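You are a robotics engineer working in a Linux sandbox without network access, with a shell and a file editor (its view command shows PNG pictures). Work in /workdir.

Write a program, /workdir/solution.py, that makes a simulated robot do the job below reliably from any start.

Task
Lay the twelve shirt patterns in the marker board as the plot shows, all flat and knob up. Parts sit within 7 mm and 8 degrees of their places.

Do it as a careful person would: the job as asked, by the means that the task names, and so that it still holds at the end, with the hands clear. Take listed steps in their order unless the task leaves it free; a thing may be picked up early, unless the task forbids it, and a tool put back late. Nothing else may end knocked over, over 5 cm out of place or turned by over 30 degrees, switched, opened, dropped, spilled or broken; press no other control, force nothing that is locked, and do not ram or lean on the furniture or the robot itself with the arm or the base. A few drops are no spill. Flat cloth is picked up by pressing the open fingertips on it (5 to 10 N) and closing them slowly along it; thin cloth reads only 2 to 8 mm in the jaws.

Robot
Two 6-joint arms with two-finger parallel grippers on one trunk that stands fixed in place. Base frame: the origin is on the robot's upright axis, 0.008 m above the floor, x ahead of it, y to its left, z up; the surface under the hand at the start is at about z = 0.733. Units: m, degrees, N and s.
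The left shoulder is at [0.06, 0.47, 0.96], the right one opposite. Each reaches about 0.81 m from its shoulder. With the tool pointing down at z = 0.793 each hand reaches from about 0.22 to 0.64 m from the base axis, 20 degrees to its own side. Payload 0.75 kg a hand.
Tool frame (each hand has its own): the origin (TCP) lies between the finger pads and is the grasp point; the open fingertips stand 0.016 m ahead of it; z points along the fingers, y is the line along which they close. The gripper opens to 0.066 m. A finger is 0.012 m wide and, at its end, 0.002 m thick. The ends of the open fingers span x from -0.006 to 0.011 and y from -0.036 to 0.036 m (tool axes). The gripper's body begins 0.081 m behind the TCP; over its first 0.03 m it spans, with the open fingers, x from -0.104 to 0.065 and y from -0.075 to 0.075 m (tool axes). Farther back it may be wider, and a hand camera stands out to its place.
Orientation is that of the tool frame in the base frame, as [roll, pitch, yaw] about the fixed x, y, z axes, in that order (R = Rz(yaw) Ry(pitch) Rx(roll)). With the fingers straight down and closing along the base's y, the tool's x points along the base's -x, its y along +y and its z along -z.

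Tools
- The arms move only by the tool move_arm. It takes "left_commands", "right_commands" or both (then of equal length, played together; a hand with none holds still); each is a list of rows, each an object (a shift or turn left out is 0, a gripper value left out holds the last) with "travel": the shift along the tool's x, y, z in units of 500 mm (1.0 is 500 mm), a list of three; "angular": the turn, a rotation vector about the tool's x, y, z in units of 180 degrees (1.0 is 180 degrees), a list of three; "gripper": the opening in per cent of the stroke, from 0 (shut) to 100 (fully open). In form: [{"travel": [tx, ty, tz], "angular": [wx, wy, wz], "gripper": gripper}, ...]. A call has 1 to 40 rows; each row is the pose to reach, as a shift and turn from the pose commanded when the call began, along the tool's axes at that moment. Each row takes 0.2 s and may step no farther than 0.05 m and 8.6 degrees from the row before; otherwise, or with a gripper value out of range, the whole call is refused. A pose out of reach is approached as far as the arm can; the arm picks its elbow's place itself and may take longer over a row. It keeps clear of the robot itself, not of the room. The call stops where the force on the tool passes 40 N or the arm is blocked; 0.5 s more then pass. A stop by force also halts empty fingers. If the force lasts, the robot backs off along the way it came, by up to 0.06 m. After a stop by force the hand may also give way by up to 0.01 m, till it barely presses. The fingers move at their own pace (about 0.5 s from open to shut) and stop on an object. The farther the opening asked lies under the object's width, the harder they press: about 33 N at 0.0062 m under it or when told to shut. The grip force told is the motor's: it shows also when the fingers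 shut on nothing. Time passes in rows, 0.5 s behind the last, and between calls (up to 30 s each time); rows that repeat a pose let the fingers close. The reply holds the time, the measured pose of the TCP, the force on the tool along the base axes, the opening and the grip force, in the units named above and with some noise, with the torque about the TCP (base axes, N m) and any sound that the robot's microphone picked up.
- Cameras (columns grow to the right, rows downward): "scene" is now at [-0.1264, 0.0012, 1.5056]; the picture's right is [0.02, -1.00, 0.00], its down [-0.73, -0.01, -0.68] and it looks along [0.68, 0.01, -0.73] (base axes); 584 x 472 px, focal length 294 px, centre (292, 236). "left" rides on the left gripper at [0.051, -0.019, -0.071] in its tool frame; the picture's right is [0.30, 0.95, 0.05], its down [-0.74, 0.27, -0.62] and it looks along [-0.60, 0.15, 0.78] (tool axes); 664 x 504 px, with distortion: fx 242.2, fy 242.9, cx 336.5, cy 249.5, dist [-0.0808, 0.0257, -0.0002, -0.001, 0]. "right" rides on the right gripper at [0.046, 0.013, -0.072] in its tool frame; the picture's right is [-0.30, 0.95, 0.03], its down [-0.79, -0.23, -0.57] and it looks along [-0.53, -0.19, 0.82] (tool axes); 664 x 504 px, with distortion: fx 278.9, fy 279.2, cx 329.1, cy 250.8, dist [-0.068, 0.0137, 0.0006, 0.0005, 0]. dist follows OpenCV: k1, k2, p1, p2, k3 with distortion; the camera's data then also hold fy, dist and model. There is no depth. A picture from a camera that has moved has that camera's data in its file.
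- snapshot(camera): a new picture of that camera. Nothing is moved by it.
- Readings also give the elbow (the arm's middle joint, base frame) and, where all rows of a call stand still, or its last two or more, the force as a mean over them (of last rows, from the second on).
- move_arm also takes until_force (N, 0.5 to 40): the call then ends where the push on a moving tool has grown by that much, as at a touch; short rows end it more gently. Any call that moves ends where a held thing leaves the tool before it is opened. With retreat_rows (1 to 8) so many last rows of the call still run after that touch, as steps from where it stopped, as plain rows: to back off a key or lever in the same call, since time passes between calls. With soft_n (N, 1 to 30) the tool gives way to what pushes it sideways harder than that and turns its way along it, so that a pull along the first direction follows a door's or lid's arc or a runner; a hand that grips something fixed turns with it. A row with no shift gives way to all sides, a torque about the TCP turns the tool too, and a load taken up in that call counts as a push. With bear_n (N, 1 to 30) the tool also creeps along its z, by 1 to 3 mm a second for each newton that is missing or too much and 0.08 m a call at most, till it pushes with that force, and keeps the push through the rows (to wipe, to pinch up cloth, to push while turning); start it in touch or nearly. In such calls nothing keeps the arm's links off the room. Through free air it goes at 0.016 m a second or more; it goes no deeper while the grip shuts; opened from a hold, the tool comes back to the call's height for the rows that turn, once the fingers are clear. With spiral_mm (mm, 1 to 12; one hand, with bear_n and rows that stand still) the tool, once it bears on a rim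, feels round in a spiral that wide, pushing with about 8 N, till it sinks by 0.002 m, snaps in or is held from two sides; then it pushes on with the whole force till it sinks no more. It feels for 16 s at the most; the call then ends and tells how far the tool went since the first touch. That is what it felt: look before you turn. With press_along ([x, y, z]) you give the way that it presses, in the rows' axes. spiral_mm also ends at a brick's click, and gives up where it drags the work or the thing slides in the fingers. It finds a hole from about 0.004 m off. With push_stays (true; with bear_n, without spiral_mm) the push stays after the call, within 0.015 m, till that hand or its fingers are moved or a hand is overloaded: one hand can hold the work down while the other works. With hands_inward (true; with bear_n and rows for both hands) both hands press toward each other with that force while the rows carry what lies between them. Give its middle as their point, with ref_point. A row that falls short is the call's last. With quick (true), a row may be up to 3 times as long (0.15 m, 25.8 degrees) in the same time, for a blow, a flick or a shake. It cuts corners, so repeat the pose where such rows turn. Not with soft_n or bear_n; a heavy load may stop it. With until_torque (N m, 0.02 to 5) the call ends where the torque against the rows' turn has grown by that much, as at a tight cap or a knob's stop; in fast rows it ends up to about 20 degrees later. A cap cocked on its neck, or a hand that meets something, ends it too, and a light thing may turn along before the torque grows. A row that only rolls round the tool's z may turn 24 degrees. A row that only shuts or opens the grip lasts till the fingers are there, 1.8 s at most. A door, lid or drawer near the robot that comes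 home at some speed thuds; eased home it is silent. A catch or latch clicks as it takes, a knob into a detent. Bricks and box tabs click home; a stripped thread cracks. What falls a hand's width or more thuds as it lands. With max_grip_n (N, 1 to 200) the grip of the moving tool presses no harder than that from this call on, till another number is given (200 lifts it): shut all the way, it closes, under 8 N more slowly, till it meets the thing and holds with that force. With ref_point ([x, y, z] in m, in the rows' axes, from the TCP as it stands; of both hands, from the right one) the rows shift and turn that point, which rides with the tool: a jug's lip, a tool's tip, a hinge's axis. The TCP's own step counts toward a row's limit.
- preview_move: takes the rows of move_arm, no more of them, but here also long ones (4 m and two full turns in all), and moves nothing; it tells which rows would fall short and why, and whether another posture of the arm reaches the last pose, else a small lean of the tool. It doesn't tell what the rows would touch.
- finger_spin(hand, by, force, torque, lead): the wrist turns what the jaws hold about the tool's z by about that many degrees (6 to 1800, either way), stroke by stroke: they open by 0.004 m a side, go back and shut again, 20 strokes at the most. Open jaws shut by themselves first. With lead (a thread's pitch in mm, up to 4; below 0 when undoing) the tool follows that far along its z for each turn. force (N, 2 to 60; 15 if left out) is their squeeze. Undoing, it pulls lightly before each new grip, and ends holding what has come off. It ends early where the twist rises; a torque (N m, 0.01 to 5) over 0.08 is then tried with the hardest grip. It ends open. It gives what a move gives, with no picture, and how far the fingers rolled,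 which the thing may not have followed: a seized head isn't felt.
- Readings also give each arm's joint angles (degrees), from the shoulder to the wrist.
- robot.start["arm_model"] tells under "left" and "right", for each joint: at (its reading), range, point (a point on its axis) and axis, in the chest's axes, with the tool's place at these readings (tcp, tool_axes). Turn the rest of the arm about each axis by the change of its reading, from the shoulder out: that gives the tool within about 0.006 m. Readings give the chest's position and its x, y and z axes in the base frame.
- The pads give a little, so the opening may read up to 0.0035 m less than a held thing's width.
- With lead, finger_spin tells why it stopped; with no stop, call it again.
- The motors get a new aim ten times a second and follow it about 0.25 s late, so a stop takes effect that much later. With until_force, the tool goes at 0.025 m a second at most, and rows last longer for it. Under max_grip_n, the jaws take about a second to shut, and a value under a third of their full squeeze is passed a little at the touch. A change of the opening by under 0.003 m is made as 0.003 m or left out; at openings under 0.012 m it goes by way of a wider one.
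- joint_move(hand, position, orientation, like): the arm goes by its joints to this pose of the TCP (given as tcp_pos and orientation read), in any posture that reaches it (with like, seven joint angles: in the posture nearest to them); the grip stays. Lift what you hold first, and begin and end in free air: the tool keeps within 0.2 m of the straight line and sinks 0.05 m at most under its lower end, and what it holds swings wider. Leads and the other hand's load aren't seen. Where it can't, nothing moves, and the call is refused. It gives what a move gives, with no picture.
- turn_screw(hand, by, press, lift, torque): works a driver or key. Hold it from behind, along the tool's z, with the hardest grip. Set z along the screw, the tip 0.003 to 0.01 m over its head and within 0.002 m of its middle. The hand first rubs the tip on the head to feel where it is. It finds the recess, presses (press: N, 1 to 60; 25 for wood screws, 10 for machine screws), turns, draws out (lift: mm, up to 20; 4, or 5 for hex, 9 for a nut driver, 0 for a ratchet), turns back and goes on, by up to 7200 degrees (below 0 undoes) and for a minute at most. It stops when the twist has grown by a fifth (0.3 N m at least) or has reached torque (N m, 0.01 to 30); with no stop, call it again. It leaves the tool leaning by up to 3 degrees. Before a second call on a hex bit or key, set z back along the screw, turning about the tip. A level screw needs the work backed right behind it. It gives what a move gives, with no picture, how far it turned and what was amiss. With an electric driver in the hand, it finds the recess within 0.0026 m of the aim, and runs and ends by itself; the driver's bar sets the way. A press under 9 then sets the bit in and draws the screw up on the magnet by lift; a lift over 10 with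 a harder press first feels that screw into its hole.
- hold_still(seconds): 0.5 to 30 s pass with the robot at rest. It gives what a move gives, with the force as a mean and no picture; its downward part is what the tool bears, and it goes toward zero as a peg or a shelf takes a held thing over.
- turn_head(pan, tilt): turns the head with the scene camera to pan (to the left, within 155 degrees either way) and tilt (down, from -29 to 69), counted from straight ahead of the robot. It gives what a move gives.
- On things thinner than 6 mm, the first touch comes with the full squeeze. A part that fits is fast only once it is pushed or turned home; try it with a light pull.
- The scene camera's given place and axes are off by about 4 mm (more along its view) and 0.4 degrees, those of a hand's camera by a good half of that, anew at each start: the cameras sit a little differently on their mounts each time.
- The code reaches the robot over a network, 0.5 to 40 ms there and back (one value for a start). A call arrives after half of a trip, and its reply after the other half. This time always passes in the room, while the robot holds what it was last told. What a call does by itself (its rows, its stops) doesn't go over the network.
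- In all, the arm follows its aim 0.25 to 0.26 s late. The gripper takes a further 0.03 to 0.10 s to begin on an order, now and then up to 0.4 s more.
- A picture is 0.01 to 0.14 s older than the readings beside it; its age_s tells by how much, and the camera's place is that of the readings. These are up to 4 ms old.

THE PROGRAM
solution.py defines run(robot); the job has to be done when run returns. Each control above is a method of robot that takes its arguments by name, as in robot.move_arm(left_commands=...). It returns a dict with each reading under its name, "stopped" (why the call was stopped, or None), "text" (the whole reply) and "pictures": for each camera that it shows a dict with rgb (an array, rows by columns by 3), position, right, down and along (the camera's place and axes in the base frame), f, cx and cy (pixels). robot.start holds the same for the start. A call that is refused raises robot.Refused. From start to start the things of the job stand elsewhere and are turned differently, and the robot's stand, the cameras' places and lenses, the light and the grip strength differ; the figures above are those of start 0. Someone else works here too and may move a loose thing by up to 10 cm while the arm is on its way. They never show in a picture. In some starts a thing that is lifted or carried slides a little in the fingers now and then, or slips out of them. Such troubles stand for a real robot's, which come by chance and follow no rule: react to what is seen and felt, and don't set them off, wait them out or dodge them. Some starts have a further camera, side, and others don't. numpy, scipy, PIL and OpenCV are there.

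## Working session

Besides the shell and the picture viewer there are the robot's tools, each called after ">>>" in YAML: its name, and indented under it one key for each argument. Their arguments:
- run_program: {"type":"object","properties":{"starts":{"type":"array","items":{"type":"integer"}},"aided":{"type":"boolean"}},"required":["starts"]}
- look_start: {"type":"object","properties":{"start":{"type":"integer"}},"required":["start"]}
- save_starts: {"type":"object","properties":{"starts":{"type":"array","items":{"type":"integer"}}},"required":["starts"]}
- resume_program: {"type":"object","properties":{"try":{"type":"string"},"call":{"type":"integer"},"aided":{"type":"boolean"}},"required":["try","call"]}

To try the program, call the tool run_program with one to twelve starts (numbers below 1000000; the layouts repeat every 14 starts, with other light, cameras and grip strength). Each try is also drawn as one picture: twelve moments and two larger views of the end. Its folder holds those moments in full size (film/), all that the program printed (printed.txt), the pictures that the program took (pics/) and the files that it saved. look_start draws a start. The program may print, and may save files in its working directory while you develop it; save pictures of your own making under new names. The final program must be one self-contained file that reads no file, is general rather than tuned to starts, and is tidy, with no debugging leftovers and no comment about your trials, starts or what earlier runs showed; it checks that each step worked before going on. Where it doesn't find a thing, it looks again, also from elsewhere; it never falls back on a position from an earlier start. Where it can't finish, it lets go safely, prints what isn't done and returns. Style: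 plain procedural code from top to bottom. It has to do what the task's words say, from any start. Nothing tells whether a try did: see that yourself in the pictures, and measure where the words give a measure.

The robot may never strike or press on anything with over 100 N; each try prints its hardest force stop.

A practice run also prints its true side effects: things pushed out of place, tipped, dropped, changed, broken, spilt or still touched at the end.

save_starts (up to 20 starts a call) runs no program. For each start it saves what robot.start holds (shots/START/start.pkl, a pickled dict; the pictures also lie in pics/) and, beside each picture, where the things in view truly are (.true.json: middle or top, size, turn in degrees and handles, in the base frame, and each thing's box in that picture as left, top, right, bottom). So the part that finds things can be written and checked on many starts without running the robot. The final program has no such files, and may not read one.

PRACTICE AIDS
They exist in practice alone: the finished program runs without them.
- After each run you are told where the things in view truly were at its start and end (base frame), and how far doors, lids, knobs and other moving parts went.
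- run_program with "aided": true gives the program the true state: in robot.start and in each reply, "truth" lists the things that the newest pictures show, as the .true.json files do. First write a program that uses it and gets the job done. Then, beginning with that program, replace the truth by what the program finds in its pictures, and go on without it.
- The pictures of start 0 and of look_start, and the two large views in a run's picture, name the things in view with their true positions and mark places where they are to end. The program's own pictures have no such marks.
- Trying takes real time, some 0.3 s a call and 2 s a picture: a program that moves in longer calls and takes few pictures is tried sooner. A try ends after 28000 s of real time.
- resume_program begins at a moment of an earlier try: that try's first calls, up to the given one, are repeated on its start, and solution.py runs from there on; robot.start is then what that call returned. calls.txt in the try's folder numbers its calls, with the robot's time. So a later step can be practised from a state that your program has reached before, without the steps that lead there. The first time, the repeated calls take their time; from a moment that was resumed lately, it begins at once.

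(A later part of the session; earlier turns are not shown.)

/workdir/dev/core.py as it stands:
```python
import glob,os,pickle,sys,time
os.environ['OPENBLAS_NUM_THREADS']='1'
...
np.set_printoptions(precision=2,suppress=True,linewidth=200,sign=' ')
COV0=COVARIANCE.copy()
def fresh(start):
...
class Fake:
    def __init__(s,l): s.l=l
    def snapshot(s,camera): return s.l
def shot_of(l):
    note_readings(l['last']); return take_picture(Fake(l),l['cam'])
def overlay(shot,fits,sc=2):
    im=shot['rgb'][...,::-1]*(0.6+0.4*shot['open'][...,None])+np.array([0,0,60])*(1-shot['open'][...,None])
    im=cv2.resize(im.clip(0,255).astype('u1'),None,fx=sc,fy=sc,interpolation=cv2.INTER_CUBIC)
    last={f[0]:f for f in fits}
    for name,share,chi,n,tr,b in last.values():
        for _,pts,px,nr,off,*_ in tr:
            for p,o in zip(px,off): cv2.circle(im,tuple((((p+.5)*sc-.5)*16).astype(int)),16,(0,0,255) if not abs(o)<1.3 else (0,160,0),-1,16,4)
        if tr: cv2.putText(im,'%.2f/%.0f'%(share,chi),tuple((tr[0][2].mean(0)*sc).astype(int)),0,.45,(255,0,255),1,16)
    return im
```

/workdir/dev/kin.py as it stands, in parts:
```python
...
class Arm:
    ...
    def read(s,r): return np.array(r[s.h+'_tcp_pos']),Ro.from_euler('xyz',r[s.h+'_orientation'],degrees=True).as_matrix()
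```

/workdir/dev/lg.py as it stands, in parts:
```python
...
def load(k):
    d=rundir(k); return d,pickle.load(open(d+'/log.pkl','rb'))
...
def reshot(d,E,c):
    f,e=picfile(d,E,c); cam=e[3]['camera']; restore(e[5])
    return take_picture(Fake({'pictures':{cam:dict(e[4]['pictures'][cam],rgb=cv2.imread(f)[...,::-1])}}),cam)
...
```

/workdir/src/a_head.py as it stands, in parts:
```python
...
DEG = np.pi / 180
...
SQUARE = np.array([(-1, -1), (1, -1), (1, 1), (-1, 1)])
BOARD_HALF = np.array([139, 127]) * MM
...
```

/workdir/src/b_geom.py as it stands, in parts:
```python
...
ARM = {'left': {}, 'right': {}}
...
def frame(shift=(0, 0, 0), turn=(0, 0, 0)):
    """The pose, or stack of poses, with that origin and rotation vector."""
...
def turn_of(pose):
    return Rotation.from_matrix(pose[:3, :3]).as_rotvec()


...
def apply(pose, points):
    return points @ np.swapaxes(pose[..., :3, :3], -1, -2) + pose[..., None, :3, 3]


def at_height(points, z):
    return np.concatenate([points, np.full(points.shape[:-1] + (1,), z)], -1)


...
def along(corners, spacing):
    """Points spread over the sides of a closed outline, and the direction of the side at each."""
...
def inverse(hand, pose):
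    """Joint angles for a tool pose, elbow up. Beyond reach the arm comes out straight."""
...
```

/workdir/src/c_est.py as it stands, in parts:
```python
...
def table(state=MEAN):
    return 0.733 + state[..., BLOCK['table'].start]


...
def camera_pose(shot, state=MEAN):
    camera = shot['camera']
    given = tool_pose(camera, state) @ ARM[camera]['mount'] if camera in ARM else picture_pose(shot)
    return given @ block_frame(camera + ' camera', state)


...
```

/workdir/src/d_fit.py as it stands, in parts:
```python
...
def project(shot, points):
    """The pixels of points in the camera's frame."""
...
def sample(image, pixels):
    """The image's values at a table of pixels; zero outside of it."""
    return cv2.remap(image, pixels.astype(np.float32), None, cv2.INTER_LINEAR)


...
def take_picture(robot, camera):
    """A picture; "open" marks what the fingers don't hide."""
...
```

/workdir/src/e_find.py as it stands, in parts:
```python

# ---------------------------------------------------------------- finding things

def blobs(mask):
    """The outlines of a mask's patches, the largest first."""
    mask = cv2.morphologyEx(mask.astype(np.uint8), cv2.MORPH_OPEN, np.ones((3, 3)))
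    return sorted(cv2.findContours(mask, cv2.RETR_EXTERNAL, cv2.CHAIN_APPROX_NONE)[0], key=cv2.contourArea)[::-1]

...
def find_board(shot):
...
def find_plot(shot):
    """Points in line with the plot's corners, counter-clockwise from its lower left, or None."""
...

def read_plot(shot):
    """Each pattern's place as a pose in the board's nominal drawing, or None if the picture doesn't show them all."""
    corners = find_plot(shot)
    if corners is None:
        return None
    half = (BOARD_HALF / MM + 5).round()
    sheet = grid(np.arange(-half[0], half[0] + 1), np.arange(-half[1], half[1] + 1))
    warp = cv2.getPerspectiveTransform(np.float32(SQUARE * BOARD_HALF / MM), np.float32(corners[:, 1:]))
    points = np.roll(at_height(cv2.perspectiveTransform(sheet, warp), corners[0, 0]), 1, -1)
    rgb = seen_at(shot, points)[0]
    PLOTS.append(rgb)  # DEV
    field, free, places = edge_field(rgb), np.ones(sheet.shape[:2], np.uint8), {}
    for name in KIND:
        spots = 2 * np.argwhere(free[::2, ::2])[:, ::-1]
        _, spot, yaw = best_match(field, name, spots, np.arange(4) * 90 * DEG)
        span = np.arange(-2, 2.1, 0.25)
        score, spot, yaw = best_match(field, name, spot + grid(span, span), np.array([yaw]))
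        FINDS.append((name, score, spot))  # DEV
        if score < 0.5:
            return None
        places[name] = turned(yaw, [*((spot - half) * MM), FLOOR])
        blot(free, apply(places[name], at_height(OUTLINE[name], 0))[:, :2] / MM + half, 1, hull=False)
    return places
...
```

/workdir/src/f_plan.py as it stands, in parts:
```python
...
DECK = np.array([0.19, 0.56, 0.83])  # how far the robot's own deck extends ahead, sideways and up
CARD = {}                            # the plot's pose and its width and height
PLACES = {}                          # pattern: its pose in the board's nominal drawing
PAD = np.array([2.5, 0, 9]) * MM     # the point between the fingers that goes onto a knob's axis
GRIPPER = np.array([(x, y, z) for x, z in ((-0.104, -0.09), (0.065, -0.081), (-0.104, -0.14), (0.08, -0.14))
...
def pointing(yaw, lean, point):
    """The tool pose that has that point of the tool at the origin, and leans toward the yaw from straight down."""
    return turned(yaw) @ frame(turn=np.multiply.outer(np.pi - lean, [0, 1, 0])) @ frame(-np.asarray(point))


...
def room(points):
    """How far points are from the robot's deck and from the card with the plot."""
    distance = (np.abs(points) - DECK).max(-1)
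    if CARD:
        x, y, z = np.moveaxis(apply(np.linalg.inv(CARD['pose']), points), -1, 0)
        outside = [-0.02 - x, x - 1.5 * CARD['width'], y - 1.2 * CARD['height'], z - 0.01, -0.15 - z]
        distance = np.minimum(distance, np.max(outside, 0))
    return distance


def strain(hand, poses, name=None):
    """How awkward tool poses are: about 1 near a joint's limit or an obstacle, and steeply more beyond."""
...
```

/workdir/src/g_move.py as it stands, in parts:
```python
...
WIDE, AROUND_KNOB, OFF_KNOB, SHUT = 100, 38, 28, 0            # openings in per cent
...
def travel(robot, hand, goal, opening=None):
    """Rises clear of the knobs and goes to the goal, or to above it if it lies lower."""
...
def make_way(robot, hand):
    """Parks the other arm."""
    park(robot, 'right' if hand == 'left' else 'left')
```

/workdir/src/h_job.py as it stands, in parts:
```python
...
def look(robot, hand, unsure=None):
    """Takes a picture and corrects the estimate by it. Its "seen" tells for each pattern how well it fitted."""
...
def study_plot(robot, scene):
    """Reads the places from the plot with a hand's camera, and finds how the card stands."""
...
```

```bash
cd /workdir && cat src/h_job.py src/z_dev.py dev/build.py dev/lg.py
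```

```text
# ---------------------------------------------------------------- looking

def follow(shot, name):
    """Fits a pattern where it was, else in a wider range. Returns as fit does."""
    share = fit(shot, name)
    if share == 0:
        covariance = COVARIANCE.copy()
        loosen(name, doubt(3, 5, 3, 5) if name in HELD else doubt(3, 4))
        share = fit(shot, name, 0.7)
        if not share:
            COVARIANCE[:] = covariance
    return share


def look(robot, hand, unsure=None):
    """Takes a picture and corrects the estimate by it. Its "seen" tells for each pattern how well it fitted."""
    shot = take_picture(robot, hand)
    for name in FOUND:
        loosen(name, doubt(0.5, 0.7, 0.3, 0.4) if name in HELD else doubt(0.15, 0.2))
    shot['seen'] = {'board': fit(shot, 'board', 0.55)}
    for name in sorted(FOUND - {unsure}, key=lambda name: (name not in HELD, list(KIND).index(name))):
        shot['seen'][name] = follow(shot, name)
    return shot


def look_at(robot, hand, point, distance, yaw=0, unsure=None):
    """Looks down on a point of the table from about that far, with the hand at about that yaw."""
    poses = frame([*point, table()]) @ pointing(YAWS, LEANS[:, None], (0.02 - 0.3 * distance, 0, distance))
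    cost = 3 * strain(hand, poses) + (LEANS[:, None] / (25 * DEG)) ** 2 + wrapped(YAWS - yaw) ** 2
    make_way(robot, hand)
    travel(robot, hand, poses[np.unravel_index(cost.argmin(), cost.shape)], WIDE)
    return look(robot, hand, unsure)


def overview(robot):
    """A picture from the head that shows the board and the plot, or None."""
    for pan, tilt in (0, 47), (12, 52), (-12, 42):
        robot.turn_head(pan=pan, tilt=tilt)
        shot = take_picture(robot, 'scene')
        if find_plot(shot) is not None and find_board(shot):
            return shot
    return None


def calibrate(robot, hand):
    """Finds how the camera sits from the fingertips, and the arm's errors from views of the board."""
    board, fingers, views = body_pose('board')[:2, 3], False, 0
    for yaw, distance in (-30, 0.2), (30, 0.17), (70, 0.12), (-90, 0.17), (-140, 0.12), (-45, 0.09), (0, 0.22), (-60, 0.15):
        shot = look_at(robot, hand, board, distance, yaw * SIDES[hand] * DEG)
        fingers = fit(shot, hand, 0.7) or fingers
        views += bool(shot['seen']['board'])
        if fingers and views >= 6:
            break
    return bool(fingers) and views >= 4


def study_plot(robot, scene):
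    """Reads the places from the plot with a hand's camera, and finds how the card stands."""
    head, head_rays = camera_pose(scene)[:3, 3], find_plot(scene)
    foot = onto_level(head, head_rays[:2], table() + 0.01)
    middle = np.r_[foot.mean(0), table()] + length(foot[1] - foot[0]) * np.array([0.15, 0, 0.45])
    for hand, distance, lean in ('left', 0.3, 18), ('left', 0.36, 10), ('right', 0.32, 15), ('right', 0.38, 8):
        aim = (ARM[hand]['mount'] @ [0, -0.03, distance, 1])[:3]
        poses = frame(middle) @ pointing(YAWS, lean * DEG, aim)
        make_way(robot, hand)
        travel(robot, hand, poses[np.argmin(3 * strain(hand, poses) + 4 * wrapped(YAWS) ** 2)], WIDE)
        shot = look(robot, hand)
        PLACES.update(read_plot(shot) or {})
        if PLACES:
            eye, corners = camera_pose(shot)[:3, 3], []
            for head_ray, ray in zip(head_rays - head, find_plot(shot) - eye):
                corners.append(eye + ray * np.linalg.lstsq(np.c_[ray, -head_ray], head - eye, rcond=None)[0][0])
            right, up = corners[1] - corners[0], corners[3] - corners[0]
            axes = np.array([right, up, np.cross(right, up)])
            CARD.update(pose=frame(corners[0], turn_of(axes.T / length(axes))), width=length(right), height=length(up))
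            note('card', *corners)  # DEV
            return True
    return False


def search(robot, names, near=None):
    """Looks over the table until those patterns are found, beginning near a point. Returns whether they are."""
    spots = [(x, y * sign) for sign in (1, -1)
             for x, y in ((0.3, 0.15), (0.3, 0.45), (0.5, 0.55), (0.48, 0.25), (0.66, 0.45), (0.62, 0.15))]
    views = [(spot, 0.2) for spot in spots] + [(spot, 0.12) for spot in spots]
    if near is not None:
        views = [(near, 0.13), (near, 0.22)] + sorted(views, key=lambda view: length(view[0] - near))
    for index, (spot, distance) in enumerate(views):
        if FOUND >= set(names):
            break
        hand = 'left' if spot[1] > 0 else 'right'
        shot = look_at(robot, hand, spot, distance, -SIDES[hand] * (index % 2) * 40 * DEG)
        for name in KIND:
            if name not in FOUND:
                find_pattern(shot, name)
    return FOUND >= set(names)


# ---------------------------------------------------------------- picking and laying

def holding(hand):
    return 0.6 < ARM[hand]['width'] / (2 * KNOB_RADIUS * size()) < 1.35


def let_go(robot, name):
    """Opens the fingers off the knob and draws them straight up."""
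    hand, pose = HELD[name][0], body_pose(name)
    del HELD[name]
    set_pose(name, turned(yaw_of(pose), [*pose[:2, 3], ground_under(pose[:3, 3])]), doubt(2, 3))
    set_opening(robot, hand, OFF_KNOB)
    move(robot, hand, raised(tool_pose(hand), 0.03))


def pick(robot, name, hand, grasp):
    """Takes the pattern by its knob. Returns False if it isn't where the plan had it, or didn't come along."""
    planned = footprint(name)
    make_way(robot, hand)
    travel(robot, hand, body_pose(name) @ grasp @ frame((-0.015, 0, -0.08)), WIDE)
    if not find_pattern(look(robot, hand, unsure=name), name):
        return False
    if KIND[name] == 'cuff' and length(footprint(name) - planned).min() > 0.03:
        set_pose(name, body_pose(name) @ turned(np.pi), doubt(1, 2))
    if length(footprint(name) - planned).max() > 0.015:
        return False
    for height, tolerance in (0.022, 2 * MM), (0, MM):
        expected = body_pose(name)
        if not (move(robot, hand, raised(expected @ grasp, height + MM), AROUND_KNOB)
                and settle(robot, hand, raised(expected @ grasp, height), PAD[None], tolerance)):
            return False
        if look(robot, hand)['seen'][name] == 0 or length((body_pose(name) - expected)[:3, 3]) > 5 * MM:
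            return False
    check('pregrip', name)  # DEV
    set_opening(robot, hand, SHUT)
    note('grip', ARM[hand]['width'] / MM)  # DEV
    if not holding(hand):
        set_opening(robot, hand, AROUND_KNOB)
        return False
    grip = np.linalg.inv(tool_pose(hand)) @ body_pose(name)
    grip[1, 3] = 0
    HELD[name] = hand, grip
    restart(name, 0, doubt(1.5, 3, 0.7, 1))
    move(robot, hand, clear_above(tool_pose(hand)))
    return still_held(robot, name)


def still_held(robot, name):
    """Looks how the pattern sits in the fingers, if it does."""
    hand = HELD[name][0]
    seen = holding(hand) and bool(look(robot, hand)['seen'][name])
    check('held', name)  # DEV
    return seen


def bring(robot, name, pose, tolerance, free=True):
    """Settles the held pattern at a pose."""
    grip = in_hand(name)
    return settle(robot, HELD[name][0], pose @ np.linalg.inv(grip), footprint(name, grip), tolerance, free)


def put_down(robot, name, pose):
    """Sets the held pattern down on free ground."""
    travel(robot, HELD[name][0], pose @ np.linalg.inv(in_hand(name)))
    for height, tolerance in (8 * MM, 3 * MM), (0, 1.5 * MM):
        if not still_held(robot, name):
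            return False
        bring(robot, name, raised(pose, ground_under(pose[:3, 3]) - pose[2, 3] + height), tolerance, height > 0)
    let_go(robot, name)
    return True


def lay(robot, name):
    """Lowers the held pattern at its place and slides it up to its neighbours."""
    hand = HELD[name][0]
    if KIND[name] == 'cuff':
        either = PLACES[name] @ turned(np.array([0, np.pi]))
        tools = np.array([from_board(place) for place in either]) @ np.linalg.inv(in_hand(name))
        PLACES[name] = either[strain(hand, tools, name).argmin()]
    travel(robot, hand, from_board(PLACES[name]) @ np.linalg.inv(in_hand(name)))
    for height, tolerance in (24 * MM, 2 * MM), (9 * MM, 1.2 * MM), (7.5 * MM, 0.9 * MM):
        if not still_held(robot, name):
            return False
        entry, final = packing(name)
        bring(robot, name, raised(from_board(entry), height), tolerance)
    move(robot, hand, raised(from_board(entry), 0.7 * MM) @ np.linalg.inv(in_hand(name)), free=False)
    still_held(robot, name)
    bring(robot, name, raised(from_board(entry), 0.7 * MM), 1.5 * MM, free=False)
    bring(robot, name, raised(from_board(final), 0.5 * MM), 0.8 * MM, free=False)
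    for other in FOUND - {name}:
        loosen(other, doubt(0.7, 1))
    still_held(robot, name)
    let_go(robot, name)
    look(robot, hand)
    check('laid', name)  # DEV
    return True


def in_place(name):
    if name not in FOUND:
        return False
    error = np.linalg.inv(from_board(PLACES[name])) @ body_pose(name)
    turn = wrapped(2 * yaw_of(error)) / 2 if KIND[name] == 'cuff' else yaw_of(error)
    return length(error[:2, 3]) < 5.8 * MM and abs(turn) < 5 * DEG


def handle(robot, name):
    """Moves one pattern to its place, with as many grips as that takes."""
    failed = []
    for _ in range(8):
        if in_place(name) or not search(robot, [name], body_pose(name)[:2, 3]):
            return
        hand, grasp, rest = plan_move(name, failed)
        tool = body_pose(name) @ grasp
        if not pick(robot, name, hand, grasp):
            note('PICK FAILED', name, name in FOUND)  # DEV
            failed.append((hand, tool))
        elif rest is None:
            lay(robot, name)
        else:
            put_down(robot, name, rest)
        if name in HELD:
            note('LOST', name, ARM[hand]['width'] / MM)  # DEV
            let_go(robot, name)
            FOUND.discard(name)


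def run(robot):
    load_arms(robot.start)
    for hand in ARM:
        jump(robot, hand, parking_pose(hand))
    scene = overview(robot)
    if scene is None:
        print('Not done: the marker board and the plot were not found.')
        return
    if not (calibrate(robot, 'right') and calibrate(robot, 'left')):
        print('Not done: the hands could not be calibrated on the board.')
        return
    if not study_plot(robot, scene):
        print('Not done: the plot could not be read.')
        return
    for name in KIND:
        find_pattern(scene, name)
    note('missing', *(set(KIND) - FOUND))  # DEV
    search(robot, KIND)
    for name in sorted(KIND, key=lambda name: -apply(PLACES[name], at_height(OUTLINE[name], 0)).mean(0) @ [0.8, 1, 0]):
        handle(robot, name)
    for hand in ARM:
        park(robot, hand)


# ---- development wrapper
import pickle, time, traceback
EVENTS = []
DEV = {'call': 0, 'truth': None}
np.set_printoptions(precision=2, suppress=True, linewidth=220)
def fmt(a):
    return '%.2f' % a if isinstance(a, (float, np.floating)) else '[' + ' '.join('%.2f' % v for v in a.ravel()) + ']' if isinstance(a, np.ndarray) else str(a)
def flush():
    if FITS or FINDS:
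        EVENTS.append(('fits', DEV['call'], [(f[0], f[1], f[2], f[3], [(t[0], None, t[2].astype('f4'), None, t[4].astype('f4')) for t in f[4]], f[5]) for f in FITS], list(FINDS), snapshot_state(False)))
        FITS.clear(); FINDS.clear()
def snapshot_state(cov=True):
    return dict(MEAN=MEAN.copy(), COV=COVARIANCE.copy() if cov else None, FOUND=set(FOUND), HELD=dict(HELD), WHITE=dict(WHITE), PLACES=dict(PLACES), CARD=dict(CARD), ARM={h: dict(a) for h, a in ARM.items()})
def note(*a, quiet=False):
    EVENTS.append(('note', DEV['call'], a, quiet))
def check(tag, name):
    EVENTS.append(('check', DEV['call'], tag, name, snapshot_state(False), DEV['truth']))
class Logged:
    def __init__(s, r): s.r = r; s.start = r.start; s.Refused = r.Refused
    def __getattr__(s, m):
        def call(**kw):
            flush(); DEV['call'] += 1
            st = snapshot_state() if m == 'snapshot' else None
            r = getattr(s.r, m)(**kw)
            d = {k: v for k, v in r.items() if k != 'pictures'}
            d['pictures'] = {c: {k: v for k, v in p.items() if k != 'rgb'} for c, p in r.get('pictures', {}).items()}
            if m == 'snapshot': DEV['truth'] = r.get('truth')
            EVENTS.append(('call', DEV['call'], m, kw, d, st))
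            return r
        return call
real_run = run
def run(robot):
    t0 = time.process_time()
    EVENTS.append(('start', 0, {k: v for k, v in robot.start.items() if k != 'pictures'}))
    r = Logged(robot)
    try:
        real_run(r)
    except Exception:
        print(traceback.format_exc()[-900:])
    r.snapshot(camera='scene'); check('end', None)
    print('calls', DEV['call'], 'cpu %.0f' % (time.process_time() - t0), [(e[1], *map(fmt, e[2])) for e in EVENTS if e[0] == 'note' and e[2][0].isupper()][:12])
    pickle.dump(EVENTS, open('log.pkl', 'wb'))
import glob,sys,re
final=len(sys.argv)>1 and sys.argv[1]=='final'
s=''.join(open(f).read() for f in sorted(glob.glob('/workdir/src/[a-y]_*.py' if final else '/workdir/src/[a-z]_*.py')))
if final: s=re.sub(r'\n{4,}','\n\n\n',''.join(l for l in s.splitlines(True) if not l.rstrip().endswith('# DEV')))
compile(s,'s','exec'); open('/workdir/solution.py','w').write(s); print(len(s.splitlines()),'lines')
from core import *
def rundir(k):
    return sorted(glob.glob(f'/workdir/runs/*{k}'))[-1]
def load(k):
    d=rundir(k); return d,pickle.load(open(d+'/log.pkl','rb'))
def restore(st):
    MEAN[:]=st['MEAN']
    if st['COV'] is not None: COVARIANCE[:]=st['COV']
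    for k in ('FOUND','HELD','WHITE','PLACES','CARD'): globals()[k].clear(); globals()[k].update(st[k])
    for h in ARM: ARM[h].update(st['ARM'][h])
def picfile(d,E,c):
    S=[e[1] for e in E if e[0]=='call' and e[2]=='snapshot']; e=[e for e in E if e[0]=='call' and e[1]==c][0]
    fs=sorted(f for f in glob.glob(d+'/pics/*.png') if '/000_' not in f); fs.sort(key=lambda f:int(os.path.basename(f).split('_')[0]))
    f=d+'/pics/%03d_%s.png'%(c,e[3]['camera'])
    return (fs[S.index(c)] if len(fs)==len(S) else f),e
def reshot(d,E,c):
    f,e=picfile(d,E,c); cam=e[3]['camera']; restore(e[5])
    return take_picture(Fake({'pictures':{cam:dict(e[4]['pictures'][cam],rgb=cv2.imread(f)[...,::-1])}}),cam)
def true_pose(n,t,s):
    o=OUTLINE[n]; c=(o.min(0)+o.max(0))/2*s
    return turned(t['yaw']*DEG,[*t['centre'][:2],t['centre'][2]-.01*s])@frame([*-c,0])
def truth_of(n,T):
    k=KIND[n].replace('left ','').replace('right ','')+' pattern'; p=body_pose(n); c=[t for t in T or [] if t['name']==k]
    return min(c,key=lambda t:length(t['centre'][:2]-p[:2,3])) if c else None
def show(d,E,calls,out='a.png',cols=2,sc=1.2):
    ims=[]
    for c in calls:
        shot=reshot(d,E,c); F=[f for e in E if e[0]=='fits' and e[1]==c for f in e[2]]; im=overlay(shot,F,sc); cv2.putText(im,str(c),(5,22),0,.7,(0,255,255),2); ims.append(cv2.resize(im,(int(664*sc),int(504*sc)))[:int(400*sc)])
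    while len(ims)%cols: ims.append(ims[0]*0)
    cv2.imwrite(out,np.vstack([np.hstack(ims[i:i+cols]) for i in range(0,len(ims),cols)]))
def listing(E,a=0,b=1e9,v=0):
    for e in E:
        if not a<=e[1]<=b: continue
        if e[0]=='note' and (not e[3] or v>1 or (v and e[2][0]!='miss')): print(e[1],*map(fmt,e[2]))
        if e[0]=='fits' and v: print(e[1],' fits',' '.join('%s:%d/%d'%(f[0][:3]+f[0][-1],f[1]*100,f[2]) for f in e[2]),*['find %s:%d'%(f[0],f[1]*100) for f in e[3] if f[1]])
        if e[0]=='check' and e[3]:
            restore(e[4]); n=e[3]; t=truth_of(n,e[5]); p=body_pose(n); s=''
            if t: q=true_pose(n,t,size()); s='err %s %.1f tilt %d/%.1f'%(fmt((p-q)[:3,3]*1e3),wrapped(yaw_of(p)-yaw_of(q))/DEG,t['tilt'],np.arccos(min(p[2,2],1))/DEG)+' z %s'%t['foot_top_z']
            if n in HELD: s+=' slid %s %s'%(fmt(MEAN[BLOCK[n]][:3]*1e3),fmt(MEAN[BLOCK[n]][3:]/DEG))
            if e[2]=='laid': s+=' off %s %.1f'%(fmt((in_board(p[:3,3])-PLACES[n][:2,3])*1e3),wrapped(yaw_of(p)-yaw_of(from_board(PLACES[n])))/DEG)
            if v or e[2]!='held': print(e[1],e[2],n,s)
if __name__=='__main__':
    d,E=load(sys.argv[1]); a=sys.argv[2:]
    if a and a[0]=='show': show(d,E,list(map(int,a[1:])))
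    else: listing(E,*map(int,a))
```

```bash
cd /workdir && cat dev/core.py; ls runs runs/008_start0; cd dev; python3 lg.py 008_start0 0 100 1 | tail -40
```

```text
import glob,os,pickle,sys,time
os.environ['OPENBLAS_NUM_THREADS']='1'
for f in sorted(glob.glob('/workdir/src/[a-z]_*.py')): exec(compile(open(f).read(),f,'exec'))
np.set_printoptions(precision=2,suppress=True,linewidth=200,sign=' ')
COV0=COVARIANCE.copy()
def fresh(start):
    MEAN[:]=0; COVARIANCE[:]=COV0; FOUND.clear(); WHITE.clear(); HELD.clear(); load_arms(start)
class Fake:
    def __init__(s,l): s.l=l
    def snapshot(s,camera): return s.l
def shot_of(l):
    note_readings(l['last']); return take_picture(Fake(l),l['cam'])
def overlay(shot,fits,sc=2):
    im=shot['rgb'][...,::-1]*(0.6+0.4*shot['open'][...,None])+np.array([0,0,60])*(1-shot['open'][...,None])
    im=cv2.resize(im.clip(0,255).astype('u1'),None,fx=sc,fy=sc,interpolation=cv2.INTER_CUBIC)
    last={f[0]:f for f in fits}
    for name,share,chi,n,tr,b in last.values():
        for _,pts,px,nr,off,*_ in tr:
            for p,o in zip(px,off): cv2.circle(im,tuple((((p+.5)*sc-.5)*16).astype(int)),16,(0,0,255) if not abs(o)<1.3 else (0,160,0),-1,16,4)
        if tr: cv2.putText(im,'%.2f/%.0f'%(share,chi),tuple((tr[0][2].mean(0)*sc).astype(int)),0,.45,(255,0,255),1,16)
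    return im
runs:
002_start1
003_start0
004_start0
004_start3
004_start6
005_start0
005_start3
006_start0
006_start11
006_start2
006_start5
007_start5
008_start0

runs/008_start0:
calls.txt
film
film.png
log.pkl
pics
printed.txt
solution.py
4 route 0.02
4  fits boad:86/1
6 route 0.02
6  fits boad:86/6 rigt:90/4
8 route 0.12
8  fits boad:90/0 rigt:95/1
10 route 0.15
10  fits boad:70/0 rigt:82/2
12 route 0.05
12  fits boad:87/1 rigt:92/2
14 route 0.05
14  fits boad:80/0 rigt:91/2
16 route 0.03
16  fits boad:96/0 rigt:93/2
17 route 0.02
19 route 0.04
19  fits boad:87/0 left:93/6
21 route 0.04
21  fits boad:85/0 left:91/1
23 route 0.09
23  fits boad:79/0 left:92/2
25 route 0.03
25  fits boad:87/1 left:93/1
27 route 0.06
27  fits boad:78/0 left:86/1
29 route 0.02
29  fits boad:93/0 left:92/2
31 route 0.08
31  fits  find back:68 find left front:73 find right front:47
33 route 0.03
33  fits boad:94/2 find back:35
34 route 31.63
36 route 26.84
36  fits boad:95/4
38  fits boad:68/18
```

View /workdir/start0/pics/000_scene.png

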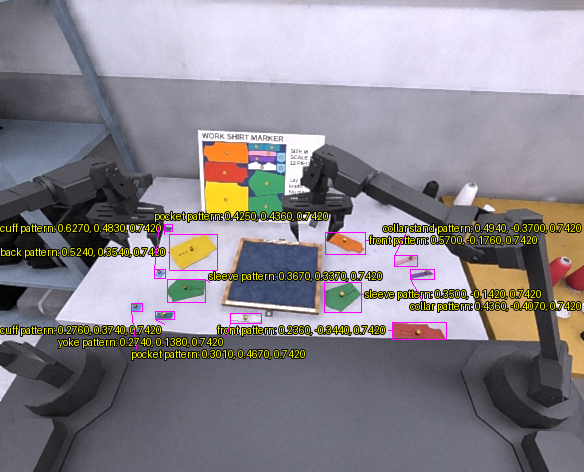

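View /workdir/dev/a.png

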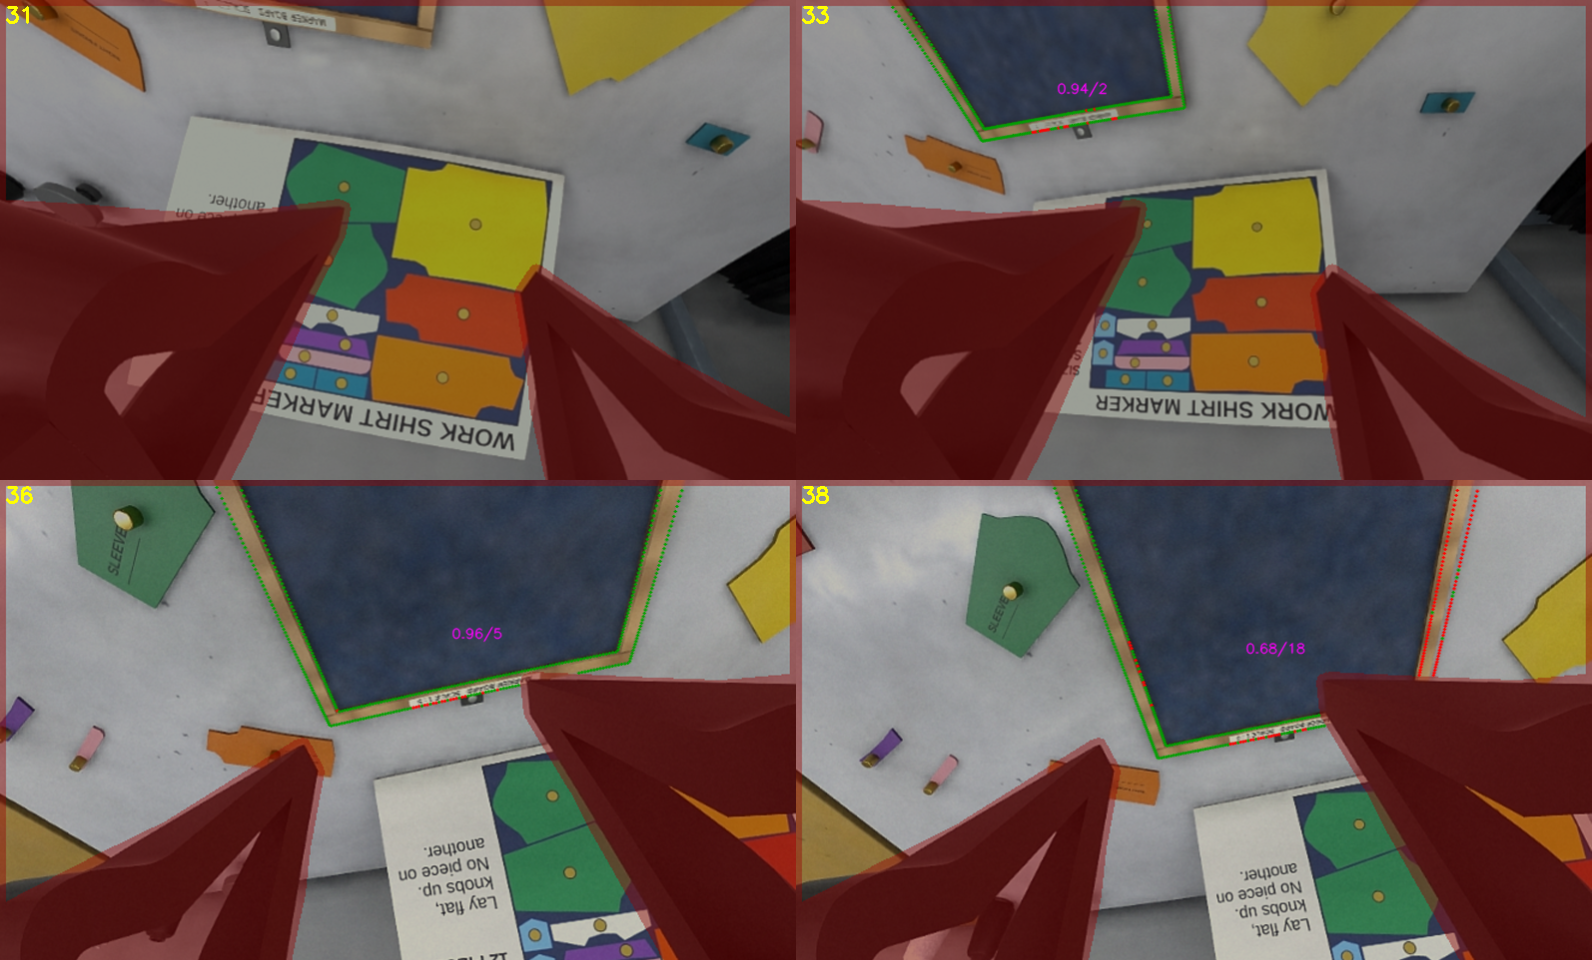

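```bash
cd /workdir && python3 - <<'E'
import re
p='src/h_job.py'; s=open(p).read()
a=s.index('def study_plot'); b=s.index('def search')
s=s[:a]+'''def study_plot(robot, hand, margin):
    """Reads the places from where the hand's camera sees the plot largest, with that margin to the fingers."""
    spots = [CARD['pose'][:3, 3] + (x, y, z) for x in np.arange(-0.45, -0.16, 0.04)
             for y in np.arange(-0.15, 0.16, 0.05) for z in np.arange(0, 0.25, 0.05)]
    poses = frame(spots)[:, None, None] @ pointing(np.arange(-40, 41, 10) * DEG, np.c_[0:71:7] * DEG, (0, 0, 0))
    poses = poses[strain(hand, poses) < 0.3]
    rim = apply(CARD['pose'], at_height(along(SQUARE * (CARD['half'] + margin), 0.03)[0], 0))
    shot = take_picture(robot, hand)
    pixels = project(shot, apply(np.linalg.inv(poses @ ARM[hand]['mount']), rim))
    extent = np.ptp(pixels, axis=1).min(1) * (sample(shot['open'], pixels).min(1) > 0.99)
    if extent.max() > 0:
        make_way(robot, hand)
        travel(robot, hand, poses[extent.argmax()], WIDE)
        PLACES.update(read_plot(look(robot, hand)) or {})
    return bool(PLACES)


'''+s[b:]
s=s.replace("""        if find_plot(shot) is not None and find_board(shot):
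            return shot""","""        if find_board(shot) and find_card(shot):
            return shot""")
s=s.replace("""    if not study_plot(robot, scene):
""","""    find_card(scene)
    if not any(study_plot(robot, hand, margin) for margin in (0.025, 0.05) for hand in ARM):
""")
open(p,'w').write(s)
p='src/e_find.py'; s=open(p).read()
s=s.replace('''def read_plot(shot):''','''def find_card(shot):
    """Finds how the plot stands: it has the board's shape, and its lower edge is just above the table."""
    corners = find_plot(shot)
    if corners is None:
        return False
    camera = camera_pose(shot)
    rays = apply(np.linalg.inv(camera), corners)
    _, turn, shift = cv2.solvePnP(at_height(SQUARE * BOARD_HALF, 0), rays[:, :2] / rays[:, 2:], np.eye(3), None)
    pose = frame(turn=turn_of(camera)) @ frame(shift.ravel(), turn.ravel())
    scale = (table() + 0.012 - camera[2, 3]) / (pose @ [0, -BOARD_HALF[1], 0, 1])[2]
    CARD.update(pose=frame(camera[:3, 3] + scale * pose[:3, 3], turn_of(pose)), half=scale * BOARD_HALF)
    return True


def read_plot(shot):''')
s=s.replace('''# ---------------------------------------------------------------- finding things
''','''# ---------------------------------------------------------------- finding things

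CARD = {}    # the pose of the plot's middle on its card, and half its width and height
PLACES = {}  # pattern: its pose in the board's nominal drawing

''')
open(p,'w').write(s)
p='src/f_plan.py'; s=open(p).read()
s=s.replace("""CARD = {}                            # the plot's pose and its width and height
PLACES = {}                          # pattern: its pose in the board's nominal drawing
""","")
s=s.replace("""        outside = [-0.02 - x, x - 1.5 * CARD['width'], y - 1.2 * CARD['height'], z - 0.01, -0.15 - z]
""","""        wide, high = CARD['half']
        outside = [-0.02 - wide - x, x - 2 * wide, y - 1.4 * high, z - 0.01, -0.15 - z]
""")
open(p,'w').write(s)
E
cat > dev/u9.py <<'E'
from lg import *
d,E=load('008_start0')
cs=[e[1] for e in E if e[0]=='call' and e[2]=='snapshot']; print(cs)
sc=reshot(d,E,cs[0])
sh=reshot(d,E,29)
print(find_card(sc),CARD, np.degrees(np.arcsin(CARD['pose'][2,2])))
print(apply(CARD['pose'],at_height(SQUARE*CARD['half'],0))*1e3)
ims=[]
for c in (31,33):
    cd=dict(CARD); sh=reshot(d,E,c); CARD.update(cd)
    px=project(sh,apply(np.linalg.inv(camera_pose(sh))@CARD['pose'],at_height(SQUARE*CARD['half'],0)))
    im=overlay(sh,[],1); cv2.polylines(im,[px.round().astype('i4')],True,(0,255,0)); ims.append(im)
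cv2.imwrite('a.png',np.hstack(ims))
for hand,c in (('left',29),('right',16)):
  for margin in (.025,.05):
    cd=dict(CARD); shot=reshot(d,E,c); CARD.update(cd); t=time.time()
    spots = [CARD['pose'][:3, 3] + (x, y, z) for x in np.arange(-0.45, -0.16, 0.04)
             for y in np.arange(-0.15, 0.16, 0.05) for z in np.arange(0, 0.25, 0.05)]
    poses = frame(spots)[:, None, None] @ pointing(np.arange(-40, 41, 10) * DEG, np.c_[0:71:7] * DEG, (0, 0, 0))
    poses = poses[strain(hand, poses) < 0.3]
    rim = apply(CARD['pose'], at_height(along(SQUARE * (CARD['half'] + margin), 0.03)[0], 0))
    pixels = project(shot, apply(np.linalg.inv(poses @ ARM[hand]['mount']), rim))
    extent = np.ptp(pixels, axis=1).min(1) * (sample(shot['open'], pixels).min(1) > 0.99)
    k=extent.argmax(); print(hand,len(poses),(extent>0).sum(),extent.max(),poses[k][:3,3],poses[k][:3,2],pixels[k].min(0),pixels[k].max(0),inverse(hand,poses[k])/DEG,time.time()-t)
E
cd dev && python3 u9.py
```

```text
[4, 6, 8, 10, 12, 14, 16, 19, 21, 23, 25, 27, 29, 31, 33, 36, 38, 39]
True {'pose': array([[-0.05,  0.5 , -0.87,  0.75],
       [-1.  , -0.04,  0.03,  0.19],
       [-0.02,  0.87,  0.5 ,  0.86],
       [ 0.  ,  0.  ,  0.  ,  1.  ]]), 'half': array([ 0.15,  0.14])} 29.937571155205156
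[[ 687.35  347.45  747.5 ]
 [ 673.     49.83  742.93]
 [ 808.56   39.68  978.83]
 [ 822.91  337.29  983.41]]
left 20960 206 242.5363614182621 [ 0.42  0.04  0.86] [ 0.24  0.04 -0.97] [ 176.29  255.1 ] [ 439.71  497.63] [ 54.5   42.38  63.96 -13.61  68.1   68.98] 0.19041228294372559
left 20960 27 236.6872254582192 [ 0.34  0.09  1.01] [ 0.  0. -1.] [ 188.91  253.31] [ 425.59  492.76] [53.58 22.05 68.48 -0.   89.48 53.58] 0.22866272926330566
right 1833 32 231.35387420115708 [ 0.3   0.14  1.01] [ 0.72  0.6  -0.34] [  9.16  17.99] [ 286.85  249.35] [ 79.21  33.95  74.32 -80.76  37.    94.08] 0.07240080833435059
right 1833 0 0.0 [ 0.3   0.04  0.86] [ 0. -0. -1.] [556.65 -54.26] [ 9000.  9000.] [ 65.16  50.35  47.8   -0.    81.85 105.16] 0.0786590576171875
```

View /workdir/dev/a.png

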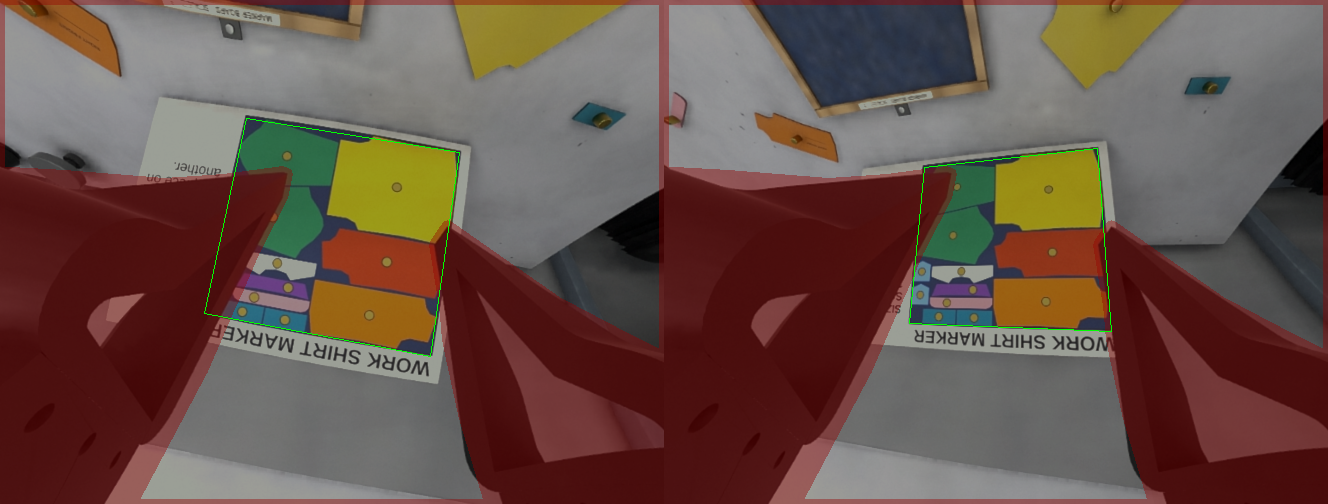

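```bash
cd /workdir && sed -i 's/for margin in (0.025, 0.05) for hand/for margin in (0.025, 0.045, 0.015) for hand/' src/h_job.py && python3 dev/build.py
```

```text
1270 lines
```

>>> run_program:
  starts: [0]
  aided: true

```text
start 0: the program ran to its end; ended at 765 s after 515 calls; force stops 0; side effects: none; picture: runs/009_start0/film.png
truly, at the start (base frame, m): back pattern middle [0.524, 0.354, 0.742], turned -51.0 degrees; front pattern middle [0.236, -0.344, 0.742], turned -92.0 degrees; front pattern middle [0.57, -0.176, 0.742], turned -123.0 degrees; sleeve pattern middle [0.367, 0.337, 0.742], turned 97.0 degrees; sleeve pattern middle [0.35, -0.142, 0.742], turned 122.0 degrees; yoke pattern middle [0.274, 0.138, 0.742], turned -94.0 degrees; collar pattern middle [0.436, -0.407, 0.742], turned 104.0 degrees; collar stand pattern middle [0.494, -0.37, 0.742], turned -68.0 degrees; cuff pattern middle [0.627, 0.483, 0.742], turned -100.0 degrees; cuff pattern middle [0.276, 0.374, 0.742], turned 92.0 degrees; pocket pattern middle [0.425, 0.436, 0.742], turned 65.0 degrees; pocket pattern middle [0.301, 0.467, 0.742], turned -178.0 degrees
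truly, at the end (base frame, m): back pattern middle [0.376, 0.123, 0.751], turned -95.0 degrees; front pattern middle [0.467, 0.115, 0.751], turned -95.0 degrees; front pattern middle [0.526, 0.108, 0.751], turned 85.0 degrees; sleeve pattern middle [0.427, -0.012, 0.751], turned 85.0 degrees; sleeve pattern middle [0.351, -0.005, 0.751], turned -95.0 degrees; yoke pattern middle [0.482, -0.004, 0.751], turned -95.0 degrees; collar pattern middle [0.502, -0.006, 0.751], turned -95.0 degrees; collar stand pattern middle [0.519, -0.006, 0.751], turned -95.0 degrees; cuff pattern middle [0.537, 0.01, 0.751], turned -95.0 degrees; cuff pattern middle [0.533, -0.038, 0.751], turned -95.0 degrees; pocket pattern middle [0.474, -0.061, 0.751], turned -95.0 degrees; pocket pattern middle [0.505, -0.064, 0.751], turned -95.0 degrees; overlock thread cone middle [0.413, -0.78, 0.791], turned -95.0 degrees; cone dish middle [0.32, -0.773, 0.742], turned -95.0 degrees; overlock thread cone middle [0.406, -0.872, 0.791], turned -95.0 degrees; cone dish middle [0.312, -0.867, 0.742], turned -95.0 degrees
calls 515 cpu 42 [(218, 'PICK FAILED', 'collar', 'True'), (218, 'LOST', 'collar', '9.90'), (432, 'STOP', 'None', "['right hand out of reach, approached as far as the arm can']"), (432, 'PICK FAILED', 'left front', 'True')]
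```

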